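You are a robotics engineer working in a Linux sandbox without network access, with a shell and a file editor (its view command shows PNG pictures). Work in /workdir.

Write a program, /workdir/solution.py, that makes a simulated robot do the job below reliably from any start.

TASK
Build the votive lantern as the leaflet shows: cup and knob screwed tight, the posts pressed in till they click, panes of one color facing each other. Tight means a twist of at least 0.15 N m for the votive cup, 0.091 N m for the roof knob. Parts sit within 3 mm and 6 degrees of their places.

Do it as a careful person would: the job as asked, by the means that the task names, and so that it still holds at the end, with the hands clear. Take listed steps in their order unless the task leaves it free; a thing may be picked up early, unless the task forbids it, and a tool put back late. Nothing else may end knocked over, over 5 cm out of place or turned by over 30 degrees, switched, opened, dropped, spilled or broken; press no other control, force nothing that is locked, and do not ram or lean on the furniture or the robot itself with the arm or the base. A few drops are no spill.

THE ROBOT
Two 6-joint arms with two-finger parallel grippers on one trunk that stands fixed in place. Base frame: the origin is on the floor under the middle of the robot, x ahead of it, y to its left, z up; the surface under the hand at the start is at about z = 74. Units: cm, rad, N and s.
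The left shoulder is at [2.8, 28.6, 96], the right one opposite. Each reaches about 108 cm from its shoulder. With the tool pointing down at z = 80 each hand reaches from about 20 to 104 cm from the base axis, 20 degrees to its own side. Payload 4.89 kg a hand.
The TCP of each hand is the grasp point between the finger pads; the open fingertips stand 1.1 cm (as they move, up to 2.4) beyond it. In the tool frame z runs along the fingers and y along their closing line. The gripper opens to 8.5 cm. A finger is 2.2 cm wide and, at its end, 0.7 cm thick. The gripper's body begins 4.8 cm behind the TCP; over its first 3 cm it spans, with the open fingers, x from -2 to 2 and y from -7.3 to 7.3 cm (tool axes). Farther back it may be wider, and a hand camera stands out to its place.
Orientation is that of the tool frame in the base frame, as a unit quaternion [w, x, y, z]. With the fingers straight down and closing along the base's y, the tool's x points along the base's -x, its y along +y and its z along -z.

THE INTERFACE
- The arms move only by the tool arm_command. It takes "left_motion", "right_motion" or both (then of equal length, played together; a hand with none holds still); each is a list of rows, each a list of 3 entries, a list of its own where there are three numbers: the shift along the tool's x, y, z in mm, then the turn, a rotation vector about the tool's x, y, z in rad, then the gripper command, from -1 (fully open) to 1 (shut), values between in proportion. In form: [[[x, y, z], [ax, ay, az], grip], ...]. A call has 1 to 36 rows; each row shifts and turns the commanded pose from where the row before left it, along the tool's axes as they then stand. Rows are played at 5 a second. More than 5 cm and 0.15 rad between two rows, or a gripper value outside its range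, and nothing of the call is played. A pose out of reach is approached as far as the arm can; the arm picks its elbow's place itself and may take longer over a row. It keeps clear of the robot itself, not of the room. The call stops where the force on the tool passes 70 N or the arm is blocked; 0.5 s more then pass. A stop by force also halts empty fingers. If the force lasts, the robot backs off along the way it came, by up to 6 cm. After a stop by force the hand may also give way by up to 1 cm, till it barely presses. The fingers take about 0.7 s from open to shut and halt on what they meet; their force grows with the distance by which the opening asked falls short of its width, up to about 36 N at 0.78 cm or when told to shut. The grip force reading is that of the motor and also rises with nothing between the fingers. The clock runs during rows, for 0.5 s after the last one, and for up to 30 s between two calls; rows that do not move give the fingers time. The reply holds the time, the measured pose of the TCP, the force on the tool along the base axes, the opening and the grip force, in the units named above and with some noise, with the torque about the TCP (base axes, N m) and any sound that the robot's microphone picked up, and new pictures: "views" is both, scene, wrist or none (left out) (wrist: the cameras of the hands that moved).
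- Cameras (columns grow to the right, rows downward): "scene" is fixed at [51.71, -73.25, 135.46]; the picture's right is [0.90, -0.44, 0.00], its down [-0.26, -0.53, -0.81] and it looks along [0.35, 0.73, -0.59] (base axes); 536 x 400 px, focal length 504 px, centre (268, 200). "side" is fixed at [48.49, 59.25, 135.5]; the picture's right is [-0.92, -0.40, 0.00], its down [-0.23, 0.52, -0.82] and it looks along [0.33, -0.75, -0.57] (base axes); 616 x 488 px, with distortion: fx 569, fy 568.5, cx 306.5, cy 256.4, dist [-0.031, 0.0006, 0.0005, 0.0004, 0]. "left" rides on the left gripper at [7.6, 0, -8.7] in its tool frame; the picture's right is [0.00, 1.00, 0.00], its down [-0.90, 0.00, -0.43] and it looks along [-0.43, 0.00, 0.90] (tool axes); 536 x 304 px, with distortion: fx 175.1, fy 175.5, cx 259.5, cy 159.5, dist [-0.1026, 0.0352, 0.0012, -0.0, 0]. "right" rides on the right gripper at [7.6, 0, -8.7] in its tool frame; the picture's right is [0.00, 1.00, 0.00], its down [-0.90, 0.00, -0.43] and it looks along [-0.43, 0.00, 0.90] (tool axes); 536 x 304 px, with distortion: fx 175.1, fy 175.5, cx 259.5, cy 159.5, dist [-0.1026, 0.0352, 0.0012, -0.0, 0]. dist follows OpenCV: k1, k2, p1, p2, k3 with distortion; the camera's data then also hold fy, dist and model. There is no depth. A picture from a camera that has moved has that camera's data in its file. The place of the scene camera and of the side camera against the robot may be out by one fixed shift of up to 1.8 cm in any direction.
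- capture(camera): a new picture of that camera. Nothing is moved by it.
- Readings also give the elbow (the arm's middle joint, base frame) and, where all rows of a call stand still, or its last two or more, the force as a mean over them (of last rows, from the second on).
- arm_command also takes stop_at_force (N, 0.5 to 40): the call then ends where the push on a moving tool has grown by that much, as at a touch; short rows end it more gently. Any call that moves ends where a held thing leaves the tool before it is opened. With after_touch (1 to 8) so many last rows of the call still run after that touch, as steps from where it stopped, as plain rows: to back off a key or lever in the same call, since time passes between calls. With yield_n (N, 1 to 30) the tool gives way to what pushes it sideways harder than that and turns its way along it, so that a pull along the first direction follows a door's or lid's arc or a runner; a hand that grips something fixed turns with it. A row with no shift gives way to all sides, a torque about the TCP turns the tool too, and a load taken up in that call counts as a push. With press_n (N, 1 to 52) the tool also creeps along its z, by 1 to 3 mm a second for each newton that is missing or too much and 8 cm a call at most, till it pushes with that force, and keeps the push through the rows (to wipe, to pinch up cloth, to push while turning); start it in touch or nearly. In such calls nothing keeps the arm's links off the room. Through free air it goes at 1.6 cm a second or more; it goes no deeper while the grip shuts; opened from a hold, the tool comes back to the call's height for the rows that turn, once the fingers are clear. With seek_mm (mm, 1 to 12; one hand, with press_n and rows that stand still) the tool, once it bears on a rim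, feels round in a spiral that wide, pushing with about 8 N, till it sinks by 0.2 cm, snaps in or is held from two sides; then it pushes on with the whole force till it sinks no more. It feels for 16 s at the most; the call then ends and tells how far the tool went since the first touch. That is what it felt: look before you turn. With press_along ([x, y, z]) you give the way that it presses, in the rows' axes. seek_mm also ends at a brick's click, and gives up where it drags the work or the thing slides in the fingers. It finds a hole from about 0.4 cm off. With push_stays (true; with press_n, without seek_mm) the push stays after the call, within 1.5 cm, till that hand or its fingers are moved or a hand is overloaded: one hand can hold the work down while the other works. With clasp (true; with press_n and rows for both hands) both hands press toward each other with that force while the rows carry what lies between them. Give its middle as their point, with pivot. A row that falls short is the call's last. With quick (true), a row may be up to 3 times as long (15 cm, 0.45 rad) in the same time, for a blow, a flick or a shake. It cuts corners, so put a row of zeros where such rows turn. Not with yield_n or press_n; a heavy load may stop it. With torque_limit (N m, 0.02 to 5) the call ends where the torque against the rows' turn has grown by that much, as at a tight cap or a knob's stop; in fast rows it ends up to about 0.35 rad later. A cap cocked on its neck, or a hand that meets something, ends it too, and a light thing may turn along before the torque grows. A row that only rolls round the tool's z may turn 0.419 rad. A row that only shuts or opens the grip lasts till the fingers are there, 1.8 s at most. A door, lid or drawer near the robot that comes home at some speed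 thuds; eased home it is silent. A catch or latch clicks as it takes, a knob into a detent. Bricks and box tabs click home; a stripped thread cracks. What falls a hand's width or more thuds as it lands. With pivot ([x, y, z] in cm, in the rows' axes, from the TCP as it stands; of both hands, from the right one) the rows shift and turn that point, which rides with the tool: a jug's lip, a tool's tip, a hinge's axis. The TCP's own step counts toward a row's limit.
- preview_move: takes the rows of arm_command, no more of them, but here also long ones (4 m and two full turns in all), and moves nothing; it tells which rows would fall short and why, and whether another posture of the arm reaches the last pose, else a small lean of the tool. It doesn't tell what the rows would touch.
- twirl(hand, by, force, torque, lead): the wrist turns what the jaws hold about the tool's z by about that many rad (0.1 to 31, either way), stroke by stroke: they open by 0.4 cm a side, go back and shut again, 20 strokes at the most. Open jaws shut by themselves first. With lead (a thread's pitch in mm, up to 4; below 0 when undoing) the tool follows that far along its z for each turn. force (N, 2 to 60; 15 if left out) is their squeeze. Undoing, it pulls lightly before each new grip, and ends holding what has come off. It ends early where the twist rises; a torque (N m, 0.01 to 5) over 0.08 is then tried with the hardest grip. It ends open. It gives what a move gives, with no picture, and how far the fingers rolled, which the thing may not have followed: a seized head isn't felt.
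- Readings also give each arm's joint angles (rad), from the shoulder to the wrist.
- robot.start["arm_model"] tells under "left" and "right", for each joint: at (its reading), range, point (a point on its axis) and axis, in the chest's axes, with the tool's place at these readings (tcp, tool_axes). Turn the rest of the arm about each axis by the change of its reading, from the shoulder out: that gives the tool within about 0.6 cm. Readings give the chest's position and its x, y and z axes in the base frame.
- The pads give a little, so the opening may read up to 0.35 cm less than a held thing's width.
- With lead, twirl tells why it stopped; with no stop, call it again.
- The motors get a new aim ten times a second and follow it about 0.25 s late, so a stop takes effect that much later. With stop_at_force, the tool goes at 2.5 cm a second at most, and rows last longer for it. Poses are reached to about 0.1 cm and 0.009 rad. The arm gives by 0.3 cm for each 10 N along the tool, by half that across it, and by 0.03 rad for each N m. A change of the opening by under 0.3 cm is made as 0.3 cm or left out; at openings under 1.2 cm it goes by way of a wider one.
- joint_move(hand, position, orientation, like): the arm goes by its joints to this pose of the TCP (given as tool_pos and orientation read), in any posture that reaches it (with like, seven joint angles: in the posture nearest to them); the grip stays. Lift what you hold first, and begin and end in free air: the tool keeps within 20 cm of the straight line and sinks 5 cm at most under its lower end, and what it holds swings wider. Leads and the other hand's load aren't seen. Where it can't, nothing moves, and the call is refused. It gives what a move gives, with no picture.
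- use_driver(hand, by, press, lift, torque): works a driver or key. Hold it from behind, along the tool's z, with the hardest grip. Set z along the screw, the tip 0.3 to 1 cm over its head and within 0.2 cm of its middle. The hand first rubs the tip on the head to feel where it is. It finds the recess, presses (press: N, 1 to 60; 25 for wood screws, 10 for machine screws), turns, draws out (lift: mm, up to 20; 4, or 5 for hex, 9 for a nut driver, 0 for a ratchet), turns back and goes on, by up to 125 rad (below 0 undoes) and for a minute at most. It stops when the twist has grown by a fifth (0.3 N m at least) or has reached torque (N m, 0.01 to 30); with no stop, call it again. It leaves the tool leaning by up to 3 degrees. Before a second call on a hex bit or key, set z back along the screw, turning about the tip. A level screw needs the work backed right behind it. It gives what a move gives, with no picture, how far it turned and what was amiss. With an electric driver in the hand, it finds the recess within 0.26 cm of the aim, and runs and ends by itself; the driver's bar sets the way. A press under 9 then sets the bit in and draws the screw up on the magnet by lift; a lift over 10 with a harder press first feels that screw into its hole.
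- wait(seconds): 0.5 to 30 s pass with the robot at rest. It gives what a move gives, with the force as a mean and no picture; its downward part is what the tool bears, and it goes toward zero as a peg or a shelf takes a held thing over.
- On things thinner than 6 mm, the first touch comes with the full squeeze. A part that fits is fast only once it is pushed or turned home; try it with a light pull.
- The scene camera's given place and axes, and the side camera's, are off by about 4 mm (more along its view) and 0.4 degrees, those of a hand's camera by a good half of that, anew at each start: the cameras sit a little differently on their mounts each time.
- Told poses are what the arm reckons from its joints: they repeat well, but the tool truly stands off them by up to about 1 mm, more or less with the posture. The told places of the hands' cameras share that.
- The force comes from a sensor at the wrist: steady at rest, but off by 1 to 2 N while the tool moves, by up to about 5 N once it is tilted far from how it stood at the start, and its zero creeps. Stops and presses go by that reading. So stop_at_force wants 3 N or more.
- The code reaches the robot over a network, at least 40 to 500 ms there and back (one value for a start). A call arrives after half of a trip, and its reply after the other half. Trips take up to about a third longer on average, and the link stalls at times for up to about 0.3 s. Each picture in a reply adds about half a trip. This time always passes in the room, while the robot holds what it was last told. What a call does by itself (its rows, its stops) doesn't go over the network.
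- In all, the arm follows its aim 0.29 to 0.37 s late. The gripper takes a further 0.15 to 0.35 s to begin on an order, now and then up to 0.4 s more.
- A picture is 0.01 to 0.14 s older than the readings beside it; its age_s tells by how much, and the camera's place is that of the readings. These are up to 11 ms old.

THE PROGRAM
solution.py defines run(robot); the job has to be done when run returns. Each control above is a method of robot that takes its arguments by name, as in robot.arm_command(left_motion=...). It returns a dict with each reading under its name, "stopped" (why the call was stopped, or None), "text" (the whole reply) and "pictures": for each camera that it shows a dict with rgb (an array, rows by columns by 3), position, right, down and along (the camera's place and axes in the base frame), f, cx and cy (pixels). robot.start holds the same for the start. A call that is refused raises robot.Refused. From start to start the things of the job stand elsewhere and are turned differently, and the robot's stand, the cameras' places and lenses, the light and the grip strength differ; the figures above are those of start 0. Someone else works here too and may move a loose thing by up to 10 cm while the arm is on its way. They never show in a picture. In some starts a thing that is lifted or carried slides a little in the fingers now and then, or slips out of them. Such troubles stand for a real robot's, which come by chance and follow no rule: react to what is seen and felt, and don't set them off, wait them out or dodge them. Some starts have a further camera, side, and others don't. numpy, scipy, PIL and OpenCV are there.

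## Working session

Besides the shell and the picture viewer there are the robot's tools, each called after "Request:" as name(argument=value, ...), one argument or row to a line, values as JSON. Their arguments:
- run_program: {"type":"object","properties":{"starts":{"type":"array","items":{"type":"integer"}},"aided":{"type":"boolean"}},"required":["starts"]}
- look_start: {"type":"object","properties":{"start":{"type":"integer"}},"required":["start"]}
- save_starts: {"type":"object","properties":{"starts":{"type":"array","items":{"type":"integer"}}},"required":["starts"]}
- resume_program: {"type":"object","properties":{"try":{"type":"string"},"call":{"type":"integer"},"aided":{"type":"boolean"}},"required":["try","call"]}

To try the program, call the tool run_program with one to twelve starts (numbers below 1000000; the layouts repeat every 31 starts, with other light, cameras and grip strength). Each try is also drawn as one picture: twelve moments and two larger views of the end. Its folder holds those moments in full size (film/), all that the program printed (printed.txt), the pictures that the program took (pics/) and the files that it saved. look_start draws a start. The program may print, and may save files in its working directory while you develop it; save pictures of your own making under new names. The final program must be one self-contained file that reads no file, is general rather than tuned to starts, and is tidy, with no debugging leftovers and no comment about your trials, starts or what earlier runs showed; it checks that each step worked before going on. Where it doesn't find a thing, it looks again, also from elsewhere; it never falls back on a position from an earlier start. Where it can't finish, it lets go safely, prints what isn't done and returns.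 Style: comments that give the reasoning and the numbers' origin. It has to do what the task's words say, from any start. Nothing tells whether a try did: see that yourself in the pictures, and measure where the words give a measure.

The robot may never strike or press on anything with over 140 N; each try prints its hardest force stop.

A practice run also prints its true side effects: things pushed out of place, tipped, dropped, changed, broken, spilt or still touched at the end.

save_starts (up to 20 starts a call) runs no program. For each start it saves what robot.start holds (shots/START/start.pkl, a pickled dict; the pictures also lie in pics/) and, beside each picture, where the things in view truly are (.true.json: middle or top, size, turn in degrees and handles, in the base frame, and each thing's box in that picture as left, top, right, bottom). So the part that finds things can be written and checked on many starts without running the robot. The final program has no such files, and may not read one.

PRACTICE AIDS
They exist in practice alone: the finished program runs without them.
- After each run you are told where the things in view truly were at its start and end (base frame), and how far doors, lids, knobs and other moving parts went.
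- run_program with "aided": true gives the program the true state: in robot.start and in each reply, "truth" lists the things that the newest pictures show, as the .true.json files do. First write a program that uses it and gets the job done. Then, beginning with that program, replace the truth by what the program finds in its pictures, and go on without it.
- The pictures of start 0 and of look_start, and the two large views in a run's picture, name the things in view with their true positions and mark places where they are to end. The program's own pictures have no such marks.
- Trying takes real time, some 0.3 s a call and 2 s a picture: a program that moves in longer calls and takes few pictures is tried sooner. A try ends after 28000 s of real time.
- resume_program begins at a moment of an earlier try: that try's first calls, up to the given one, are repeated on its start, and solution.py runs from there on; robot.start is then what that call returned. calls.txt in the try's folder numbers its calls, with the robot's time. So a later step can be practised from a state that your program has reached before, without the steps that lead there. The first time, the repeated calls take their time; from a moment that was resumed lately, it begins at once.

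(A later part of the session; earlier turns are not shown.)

Request:
run_program(
  starts=[142,143,144,145,146,147,148,149,150,151],
)

```text
start 142: the program ran to its end; ended at 1022 s after 353 calls; force stops 0; side effects: none; picture: runs/046_start142/film.png
truly, at the start (base frame, cm): lantern base middle [64.9, -1.7, 76.0], turned -114.0 degrees; votive candle middle [71.1, -25.2, 76.1], turned -94.0 degrees; orange glass pane middle [81.6, -18.9, 79.3], turned -126.0 degrees; green glass pane middle [85.2, -21.5, 79.3], turned -126.0 degrees; orange glass pane middle [88.8, -24.1, 79.3], turned -126.0 degrees; green glass pane middle [92.4, -26.6, 79.3], turned -126.0 degrees; lantern top frame middle [89.8, 12.3, 74.6], turned -80.0 degrees; lantern roof middle [91.0, -3.7, 76.8], turned -90.0 degrees; votive cup middle [79.2, -7.6, 75.7], turned 131.0 degrees; lantern post middle [77.7, 24.0, 80.5], turned -1.0 degrees; lantern post middle [82.7, 23.9, 80.5], turned -1.0 degrees; lantern post middle [87.7, 23.9, 80.5], turned -1.0 degrees; lantern post middle [92.7, 23.8, 80.5], turned -1.0 degrees; roof knob middle [56.6, 13.4, 75.0], turned 93.0 degrees; lantern post holder middle [85.2, 23.9, 75.2], turned -1.0 degrees; glass pane holder middle [87.0, -22.8, 75.1], turned -126.0 degrees
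truly, at the end (base frame, cm): lantern base middle [64.9, -1.7, 76.0], turned -113.0 degrees; votive candle middle [64.8, -1.7, 80.8], turned -87.0 degrees; orange glass pane middle [60.9, 0.0, 81.7], turned -113.0 degrees; green glass pane middle [63.1, -5.7, 81.7], turned 157.0 degrees; orange glass pane middle [68.8, -3.4, 81.7], turned -113.0 degrees; green glass pane middle [66.6, 2.2, 81.7], turned 157.0 degrees; lantern top frame middle [64.8, -1.6, 87.3], turned -23.0 degrees; lantern roof middle [64.8, -1.6, 90.1], turned -113.0 degrees; votive cup middle [64.9, -1.7, 78.7], turned 154.0 degrees; lantern post middle [70.5, 0.6, 81.8], turned -23.0 degrees; lantern post middle [67.1, -7.3, 81.8], turned -23.0 degrees; lantern post middle [62.6, 4.0, 81.8], turned -23.0 degrees; lantern post middle [59.2, -4.0, 81.8], turned -23.0 degrees; roof knob middle [64.8, -1.6, 93.0], turned 92.0 degrees
The cup is tight: 0.20 N m.
The post stopped 1.1 cm over its seat; trying again.
The knob is tight: 0.13 N m.
The lantern is built.

start 143: the program ran to its end; ended at 1020 s after 375 calls; force stops 0; side effects: none; picture: runs/046_start143/film.png
truly, at the start (base frame, cm): lantern base middle [61.3, 1.4, 76.0], turned 157.0 degrees; votive candle middle [80.0, -8.6, 76.1], turned 78.0 degrees; orange glass pane middle [79.8, -20.3, 79.3], turned -115.0 degrees; green glass pane middle [83.8, -22.2, 79.3], turned -115.0 degrees; orange glass pane middle [87.8, -24.1, 79.3], turned -115.0 degrees; green glass pane middle [91.7, -25.9, 79.3], turned -115.0 degrees; lantern top frame middle [90.8, 10.6, 74.6], turned -160.0 degrees; lantern roof middle [91.4, -5.6, 76.8], turned -100.0 degrees; votive cup middle [86.0, 30.9, 75.7],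 turned -65.0 degrees; lantern post middle [75.3, 23.4, 80.5], turned -1.0 degrees; lantern post middle [80.3, 23.3, 80.5], turned -1.0 degrees; lantern post middle [85.3, 23.2, 80.5], turned -1.0 degrees; lantern post middle [90.3, 23.1, 80.5], turned -1.0 degrees; roof knob middle [77.7, 7.9, 75.0], turned -81.0 degrees; glass pane holder middle [85.8, -23.1, 75.1], turned -115.0 degrees; lantern post holder middle [82.8, 23.2, 75.2], turned -1.0 degrees
truly, at the end (base frame, cm): lantern base middle [61.3, 1.5, 76.0], turned 157.0 degrees; votive candle middle [61.3, 1.4, 80.8], turned 83.0 degrees; orange glass pane middle [57.4, 3.1, 81.7], turned -113.0 degrees; green glass pane middle [59.7, -2.5, 81.7], turned 157.0 degrees; orange glass pane middle [65.3, -0.1, 81.7], turned -113.0 degrees; green glass pane middle [62.9, 5.5, 81.7], turned 157.0 degrees; lantern top frame middle [61.3, 1.5, 87.3], turned 157.0 degrees; lantern roof middle [61.3, 1.5, 90.1], turned -112.0 degrees; votive cup middle [61.3, 1.5, 78.7], turned -52.0 degrees; lantern post middle [66.9, 3.8, 81.8], turned -23.0 degrees; lantern post middle [63.6, -4.1, 81.8], turned -23.0 degrees; lantern post middle [59.0, 7.1, 81.8], turned -23.0 degrees; lantern post middle [55.7, -0.8, 81.8], turned -23.0 degrees; roof knob middle [61.3, 1.5, 93.0], turned -81.0 degrees
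The cup is tight: 0.24 N m.
Looking for the candle.
The green pane stopped 9.8 cm over its seat; trying again.
The knob is tight: 0.15 N m.
The lantern is built.

start 144: the program ran to its end; ended at 1004 s after 336 calls; force stops 0; side effects: none; picture: runs/046_start144/film.png
truly, at the start (base frame, cm): lantern base middle [77.3, 0.8, 76.0], turned -89.0 degrees; votive candle middle [78.5, -10.9, 76.1], turned -41.0 degrees; orange glass pane middle [72.5, -29.4, 79.3], turned -57.0 degrees; green glass pane middle [76.2, -27.1, 79.3], turned -57.0 degrees; orange glass pane middle [79.9, -24.7, 79.3], turned -57.0 degrees; green glass pane middle [83.6, -22.3, 79.3], turned -57.0 degrees; lantern top frame middle [93.5, 7.5, 74.6], turned -82.0 degrees; lantern roof middle [94.1, -8.7, 76.8], turned -86.0 degrees; votive cup middle [59.8, 6.2, 75.7], turned 168.0 degrees; lantern post middle [76.2, 19.0, 80.5], turned 1.0 degrees; lantern post middle [81.2, 19.1, 80.5], turned 1.0 degrees; lantern post middle [86.2, 19.2, 80.5], turned 1.0 degrees; lantern post middle [91.2, 19.4, 80.5], turned 1.0 degrees; roof knob middle [68.0, 18.9, 75.0], turned -135.0 degrees; glass pane holder middle [78.0, -25.9, 75.1], turned -57.0 degrees; lantern post holder middle [83.7, 19.2, 75.2], turned 1.0 degrees
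truly, at the end (base frame, cm): lantern base middle [77.4, 0.8, 76.0], turned -89.0 degrees; votive candle middle [77.4, 0.9, 80.8], turned -41.0 degrees; orange glass pane middle [77.3, 5.1, 81.7], turned 1.0 degrees; green glass pane middle [73.1, 0.8, 81.7], turned -89.0 degrees; orange glass pane middle [77.5, -3.5, 81.7], turned 1.0 degrees; green glass pane middle [81.7, 0.9, 81.7], turned -89.0 degrees; lantern top frame middle [77.4, 0.9, 87.3], turned -89.0 degrees; lantern roof middle [77.4, 0.8, 90.1], turned -89.0 degrees; votive cup middle [77.4, 0.8, 78.7], turned -177.0 degrees; lantern post middle [81.8, -3.4, 81.8], turned 1.0 degrees; lantern post middle [81.6, 5.2, 81.8], turned 1.0 degrees; lantern post middle [73.2, -3.5, 81.8], turned 1.0 degrees; lantern post middle [73.0, 5.1, 81.8], turned 1.0 degrees; roof knob middle [77.4, 0.8, 93.0], turned -129.0 degrees
The cup is tight: 0.20 N m.
The knob is tight: 0.14 N m.
The lantern is built.

start 145: the program ran to its end; ended at 1183 s after 404 calls; force stops 0; side effects: none; picture: runs/046_start145/film.png
truly, at the start (base frame, cm): lantern base middle [78.8, -6.7, 76.0], turned 176.0 degrees; votive candle middle [91.5, -41.7, 76.1], turned -134.0 degrees; orange glass pane middle [69.3, -30.7, 79.3], turned -88.0 degrees; green glass pane middle [73.7, -30.6, 79.3], turned -88.0 degrees; orange glass pane middle [78.1, -30.5, 79.3], turned -88.0 degrees; green glass pane middle [82.5, -30.3, 79.3], turned -88.0 degrees; lantern top frame middle [94.2, -1.3, 74.6], turned -93.0 degrees; lantern roof middle [93.5, -16.3, 76.8], turned -86.0 degrees; votive cup middle [60.2, -12.8, 75.7], turned -12.0 degrees; lantern post middle [77.9, 12.0, 80.5], turned 20.0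 degrees; lantern post middle [82.6, 13.7, 80.5], turned 20.0 degrees; lantern post middle [87.3, 15.4, 80.5], turned 20.0 degrees; lantern post middle [92.0, 17.2, 80.5], turned 20.0 degrees; roof knob middle [63.5, -27.6, 75.0], turned 117.0 degrees; lantern post holder middle [85.0, 14.6, 75.2], turned 20.0 degrees
truly, at the end (base frame, cm): lantern base middle [78.9, -6.7, 76.0], turned 177.0 degrees; votive candle middle [78.8, -6.7, 80.8], turned -138.0 degrees; orange glass pane middle [79.2, -2.3, 81.7], turned -3.0 degrees; green glass pane middle [74.5, -6.5, 81.7], turned -93.0 degrees; orange glass pane middle [78.7, -10.9, 81.7], turned -3.0 degrees; green glass pane middle [83.1, -6.9, 81.7], turned -93.0 degrees; lantern top frame middle [78.8, -6.6, 87.3], turned -93.0 degrees; lantern roof middle [78.7, -6.5, 90.1], turned -93.0 degrees; votive cup middle [78.9, -6.7, 78.7], turned -6.0 degrees; lantern post middle [83.4, -2.6, 81.8], turned -3.0 degrees; lantern post middle [82.9, -11.2, 81.8], turned -3.0 degrees; lantern post middle [74.8, -2.1, 81.8], turned -3.0 degrees; lantern post middle [74.3, -10.7, 81.8], turned -3.0 degrees; roof knob middle [78.7, -6.5, 93.0], turned 124.0 degrees
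The cup is tight: 0.21 N m.
The post stopped 1.0 cm over its seat; trying again.
The post stopped 1.0 cm over its seat; trying again.
The knob is tight: 0.14 N m.
The lantern is built.

start 146: the program ran to its end; ended at 954 s after 350 calls; force stops 0; side effects: none; picture: runs/046_start146/film.png
truly, at the start (base frame, cm): lantern base middle [69.1, -6.0, 76.0], turned -116.0 degrees; votive candle middle [70.0, -22.5, 76.1], turned -81.0 degrees; orange glass pane middle [76.1, -27.2, 79.3], turned -91.0 degrees; green glass pane middle [80.5, -27.3, 79.3], turned -91.0 degrees; orange glass pane middle [84.9, -27.4, 79.3], turned -91.0 degrees; green glass pane middle [89.3, -27.4, 79.3], turned -91.0 degrees; lantern top frame middle [92.4, 5.3, 74.6], turned 96.0 degrees; lantern roof middle [94.3, -10.4, 76.8], turned -78.0 degrees; votive cup middle [71.0, 10.9, 75.7], turned 0.0 degrees; lantern post middle [78.3, 18.2, 80.5], turned 9.0 degrees; lantern post middle [83.3, 18.9, 80.5], turned 9.0 degrees; lantern post middle [88.2, 19.7, 80.5], turned 9.0 degrees; lantern post middle [93.2, 20.5, 80.5], turned 9.0 degrees; roof knob middle [95.0, -27.9, 75.0], turned 30.0 degrees; glass pane holder middle [82.7, -27.3, 75.1], turned -91.0 degrees
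truly, at the end (base frame, cm): lantern base middle [69.2, -6.1, 76.0], turned -116.0 degrees; votive candle middle [69.1, -6.1, 80.8], turned -77.0 degrees; orange glass pane middle [65.3, -4.2, 81.7], turned -116.0 degrees; green glass pane middle [67.3, -9.9, 81.7], turned 154.0 degrees; orange glass pane middle [73.1, -8.0, 81.7], turned -116.0 degrees; green glass pane middle [71.1, -2.2, 81.7], turned 154.0 degrees; lantern top frame middle [69.2, -6.1, 87.3], turned 153.0 degrees; lantern roof middle [69.2, -6.1, 90.1], turned -116.0 degrees; votive cup middle [69.2, -6.1, 78.7], turned 15.0 degrees; lantern post middle [74.9, -4.1, 81.8], turned -26.0 degrees; lantern post middle [71.2, -11.8, 81.8], turned -26.0 degrees; lantern post middle [67.2, -0.3, 81.8], turned -26.0 degrees; lantern post middle [63.4, -8.0, 81.8], turned -26.0 degrees; roof knob middle [69.2, -6.1, 93.0], turned 42.0 degrees
The cup is tight: 0.21 N m.
The knob is tight: 0.13 N m.
The lantern is built.

start 147: the program ran to its end; ended at 1044 s after 377 calls; force stops 0; side effects: none; picture: runs/046_start147/film.png
truly, at the start (base frame, cm): lantern base middle [84.0, -2.6, 76.0], turned -36.0 degrees; votive candle middle [65.8, 4.2, 76.1], turned 119.0 degrees; orange glass pane middle [90.0, -24.7, 79.3], turned -81.0 degrees; green glass pane middle [94.4, -24.0, 79.3], turned -81.0 degrees; orange glass pane middle [98.7, -23.3, 79.3], turned -81.0 degrees; green glass pane middle [103.0, -22.6, 79.3], turned -81.0 degrees; lantern top frame middle [91.1, 13.0, 74.6], turned -46.0 degrees; lantern roof middle [101.8, 2.2, 76.8], turned 25.0 degrees; votive cup middle [73.3, -13.6, 75.7], turned -109.0 degrees; lantern post middle [73.1, 15.8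, 80.5], turned 39.0 degrees; lantern post middle [77.0, 18.9, 80.5], turned 39.0 degrees; lantern post middle [80.8, 22.1, 80.5], turned 39.0 degrees; lantern post middle [84.7, 25.3, 80.5], turned 39.0 degrees; roof knob middle [72.6, 1.5, 75.0], turned 66.0 degrees; lantern post holder middle [78.9, 20.5, 75.2], turned 39.0 degrees
truly, at the end (base frame, cm): lantern base middle [84.0, -2.7, 76.0], turned -36.0 degrees; votive candle middle [84.0, -2.7, 80.8], turned 113.0 degrees; orange glass pane middle [80.5, -0.2, 81.7], turned -126.0 degrees; green glass pane middle [81.5, -6.2, 81.7], turned -36.0 degrees; orange glass pane middle [87.5, -5.3, 81.7], turned -126.0 degrees; green glass pane middle [86.6, 0.7, 81.7], turned -36.0 degrees; lantern top frame middle [84.0, -2.7, 87.3], turned -37.0 degrees; lantern roof middle [84.0, -2.7, 90.1], turned 53.0 degrees; votive cup middle [84.0, -2.7, 78.7], turned -106.0 degrees; lantern post middle [90.1, -1.8, 81.8], turned -36.0 degrees; lantern post middle [85.0, -8.7, 81.8], turned -36.0 degrees; lantern post middle [83.1, 3.3, 81.8], turned 54.0 degrees; lantern post middle [78.0, -3.6, 81.8], turned 53.0 degrees; roof knob middle [84.0, -2.7, 93.0], turned 56.0 degrees
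The cup is tight: 0.21 N m.
The post stopped 2.2 cm over its seat; trying again.
The knob is tight: 0.20 N m.
The lantern is built.

start 148: the program ran to its end; ended at 1060 s after 340 calls; force stops 0; side effects: none; picture: runs/046_start148/film.png
truly, at the start (base frame, cm): lantern base middle [65.2, -4.8, 76.0], turned -150.0 degrees; votive candle middle [92.9, -28.6, 76.1], turned -158.0 degrees; orange glass pane middle [65.5, -29.2, 79.3], turned -91.0 degrees; green glass pane middle [69.9, -29.3, 79.3], turned -91.0 degrees; orange glass pane middle [74.3, -29.3, 79.3], turned -91.0 degrees; green glass pane middle [78.7, -29.4, 79.3], turned -91.0 degrees; lantern top frame middle [92.8, 3.8, 74.6], turned -88.0 degrees; lantern roof middle [85.8, -16.0, 76.8], turned -100.0 degrees; votive cup middle [78.6, 0.8, 75.7], turned 40.0 degrees; lantern post middle [68.3, 17.5, 80.5], turned 20.0 degrees; lantern post middle [73.0, 19.3, 80.5], turned 20.0 degrees; lantern post middle [77.7, 21.0, 80.5], turned 20.0 degrees; lantern post middle [82.4, 22.7, 80.5], turned 20.0 degrees; roof knob middle [53.2, -13.2, 75.0], turned -46.0 degrees; lantern post holder middle [75.3, 20.1, 75.2], turned 20.0 degrees; glass pane holder middle [72.1, -29.3, 75.1], turned -91.0 degrees
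truly, at the end (base frame, cm): lantern base middle [65.1, -4.7, 76.0], turned -150.0 degrees; votive candle middle [65.1, -4.7, 80.8], turned -159.0 degrees; orange glass pane middle [63.0, -0.9, 81.7], turned -150.0 degrees; green glass pane middle [61.4, -6.8, 81.7], turned -60.0 degrees; orange glass pane middle [67.2, -8.4, 81.7], turned -150.0 degrees; green glass pane middle [68.8, -2.5, 81.7], turned -60.0 degrees; lantern top frame middle [65.1, -4.6, 87.3], turned -61.0 degrees; lantern roof middle [65.1, -4.6, 90.1], turned -61.0 degrees; votive cup middle [65.1, -4.7, 78.7], turned 50.0 degrees; lantern post middle [71.0, -6.3, 81.8], turned 30.0 degrees; lantern post middle [66.8, 1.2, 81.8], turned 30.0 degrees; lantern post middle [63.5, -10.5, 81.8], turned 30.0 degrees; lantern post middle [59.3, -3.0, 81.8], turned 30.0 degrees; roof knob middle [65.1, -4.6, 93.0], turned -46.0 degrees
The cup is tight: 0.21 N m.
The post stopped 1.1 cm over its seat; trying again.
The knob is tight: 0.16 N m.
The lantern is built.

start 149: the program ran to its end; ended at 959 s after 350 calls; force stops 0; side effects: none; picture: runs/046_start149/film.png
truly, at the start (base frame, cm): lantern base middle [74.4, -15.0, 76.0], turned -153.0 degrees; votive candle middle [67.2, 11.6, 76.1], turned -153.0 degrees; orange glass pane middle [63.8, -29.8, 79.3], turned -120.0 degrees; green glass pane middle [67.6, -32.0, 79.3], turned -120.0 degrees; orange glass pane middle [71.4, -34.2, 79.3], turned -120.0 degrees; green glass pane middle [75.2, -36.4, 79.3], turned -120.0 degrees; lantern top frame middle [91.8, -7.6, 74.6], turned -72.0 degrees; lantern roof middle [92.1, -21.8, 76.8], turned -92.0 degrees; votive cup middle [87.2, 22.3, 75.7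], turned -38.0 degrees; lantern post middle [74.3, 12.6, 80.5], turned -2.0 degrees; lantern post middle [79.3, 12.4, 80.5], turned -2.0 degrees; lantern post middle [84.3, 12.2, 80.5], turned -2.0 degrees; lantern post middle [89.3, 11.9, 80.5], turned -2.0 degrees; roof knob middle [69.2, 0.0, 75.0], turned -29.0 degrees; glass pane holder middle [69.5, -33.1, 75.1], turned -120.0 degrees; lantern post holder middle [81.8, 12.3, 75.2], turned -2.0 degrees
truly, at the end (base frame, cm): lantern base middle [74.4, -14.8, 76.0], turned -152.0 degrees; votive candle middle [74.4, -14.8, 80.8], turned -156.0 degrees; orange glass pane middle [72.3, -11.0, 81.7], turned -152.0 degrees; green glass pane middle [70.5, -16.8, 81.7], turned -62.0 degrees; orange glass pane middle [76.3, -18.6, 81.7], turned -152.0 degrees; green glass pane middle [78.1, -12.8, 81.7], turned -62.0 degrees; lantern top frame middle [74.3, -14.8, 87.3], turned -62.0 degrees; lantern roof middle [74.3, -14.7, 90.1], turned -62.0 degrees; votive cup middle [74.4, -14.8, 78.7], turned -27.0 degrees; lantern post middle [80.2, -16.6, 81.8], turned -62.0 degrees; lantern post middle [76.2, -9.0, 81.8], turned 28.0 degrees; lantern post middle [72.6, -20.6, 81.8], turned -62.0 degrees; lantern post middle [68.6, -13.0, 81.8], turned 28.0 degrees; roof knob middle [74.3, -14.7, 93.0], turned -24.0 degrees; glass pane holder middle [69.2, -33.0, 75.1], turned -120.0 degrees
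The cup is tight: 0.20 N m.
The post stopped 1.1 cm over its seat; trying again.
The knob is tight: 0.14 N m.
The lantern is built.

start 150: the program ran to its end; ended at 889 s after 320 calls; force stops 0; side effects: none; picture: runs/046_start150/film.png
truly, at the start (base frame, cm): lantern base middle [70.7, 4.2, 76.0], turned -84.0 degrees; votive candle middle [75.2, -9.8, 76.1], turned 9.0 degrees; orange glass pane middle [75.5, -22.0, 79.3], turned -115.0 degrees; green glass pane middle [79.5, -23.8, 79.3], turned -115.0 degrees; orange glass pane middle [83.5, -25.6, 79.3], turned -115.0 degrees; green glass pane middle [87.5, -27.5, 79.3], turned -115.0 degrees; lantern top frame middle [88.2, 9.0, 74.6], turned -25.0 degrees; lantern roof middle [89.4, -6.8, 76.8], turned -103.0 degrees; votive cup middle [57.4, 7.5, 75.7], turned -25.0 degrees; lantern post middle [76.8, 22.9, 80.5], turned 37.0 degrees; lantern post middle [80.8, 25.8, 80.5], turned 37.0 degrees; lantern post middle [84.9, 28.8, 80.5], turned 37.0 degrees; lantern post middle [88.9, 31.8, 80.5], turned 37.0 degrees; roof knob middle [56.4, 15.1, 75.0], turned -128.0 degrees; glass pane holder middle [81.5, -24.7, 75.1], turned -115.0 degrees; lantern post holder middle [82.8, 27.3, 75.2], turned 37.0 degrees
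truly, at the end (base frame, cm): lantern base middle [70.8, 4.2, 76.0], turned -84.0 degrees; votive candle middle [70.7, 4.2, 80.8], turned 15.0 degrees; orange glass pane middle [70.3, 8.5, 81.7], turned -174.0 degrees; green glass pane middle [66.5, 3.8, 81.7], turned -84.0 degrees; orange glass pane middle [71.3, -0.1, 81.7], turned -174.0 degrees; green glass pane middle [75.1, 4.7, 81.7], turned -84.0 degrees; lantern top frame middle [70.8, 4.2, 87.3], turned 7.0 degrees; lantern roof middle [70.8, 4.2, 90.1], turned -82.0 degrees; votive cup middle [70.8, 4.2, 78.7], turned -9.0 degrees; lantern post middle [75.5, 0.4, 81.8], turned 6.0 degrees; lantern post middle [74.6, 8.9, 81.8], turned 6.0 degrees; lantern post middle [67.0, -0.6, 81.8], turned 6.0 degrees; lantern post middle [66.0, 8.0, 81.8], turned 6.0 degrees; roof knob middle [70.8, 4.2, 93.0], turned -119.0 degrees
The cup is tight: 0.21 N m.
The knob is tight: 0.16 N m.
The lantern is built.

start 151: the program ran to its end; ended at 980 s after 354 calls; force stops 0; side effects: none; picture: runs/046_start151/film.png
truly, at the start (base frame, cm): lantern base middle [76.4, 1.6, 76.0], turned -172.0 degrees; votive candle middle [63.6, -8.9, 76.1], turned 17.0 degrees; orange glass pane middle [80.8, -23.7, 79.3], turned -70.0 degrees; green glass pane middle [85.0, -22.1, 79.3], turned -70.0 degrees; orange glass pane middle [89.1, -20.6, 79.3], turned -70.0 degrees; green glass pane middle [93.2, -19.1, 79.3], turned -70.0 degrees; lantern top frame middle [90.8, 18.4, 74.6], turned -90.0 degrees; lantern roof middle [92.3, -5.4, 76.8], turned 78.0 degrees; votive cup middle [98.2, 28.6, 75.7], turned 102.0 degrees; lantern post middle [65.4, 26.3, 80.5], turned -4.0 degrees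; lantern post middle [70.4, 26.0, 80.5], turned -4.0 degrees; lantern post middle [75.3, 25.7, 80.5], turned -4.0 degrees; lantern post middle [80.3, 25.4, 80.5], turned -4.0 degrees; roof knob middle [62.1, 9.5, 75.0], turned -128.0 degrees; glass pane holder middle [87.0, -21.4, 75.1], turned -70.0 degrees; lantern post holder middle [72.9, 25.8, 75.2], turned -4.0 degrees
truly, at the end (base frame, cm): lantern base middle [76.5, 1.6, 76.0], turned -173.0 degrees; votive candle middle [76.4, 1.7, 80.8], turned 28.0 degrees; orange glass pane middle [76.0, 5.9, 81.7], turned 7.0 degrees; green glass pane middle [72.3, 1.1, 81.7], turned -83.0 degrees; orange glass pane middle [77.1, -2.7, 81.7], turned 7.0 degrees; green glass pane middle [80.8, 2.1, 81.7], turned 97.0 degrees; lantern top frame middle [76.6, 1.6, 87.3], turned -83.0 degrees; lantern roof middle [76.7, 1.5, 90.1], turned 97.0 degrees; votive cup middle [76.5, 1.6, 78.7], turned 105.0 degrees; lantern post middle [81.3, -2.1, 81.8], turned 7.0 degrees; lantern post middle [80.2, 6.4, 81.8], turned 8.0 degrees; lantern post middle [72.8, -3.2, 81.8], turned 7.0 degrees; lantern post middle [71.7, 5.4, 81.8], turned 7.0 degrees; roof knob middle [76.7, 1.5, 93.0], turned -128.0 degrees
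The cup is tight: 0.20 N m.
The knob is tight: 0.14 N m.
The lantern is built.
```

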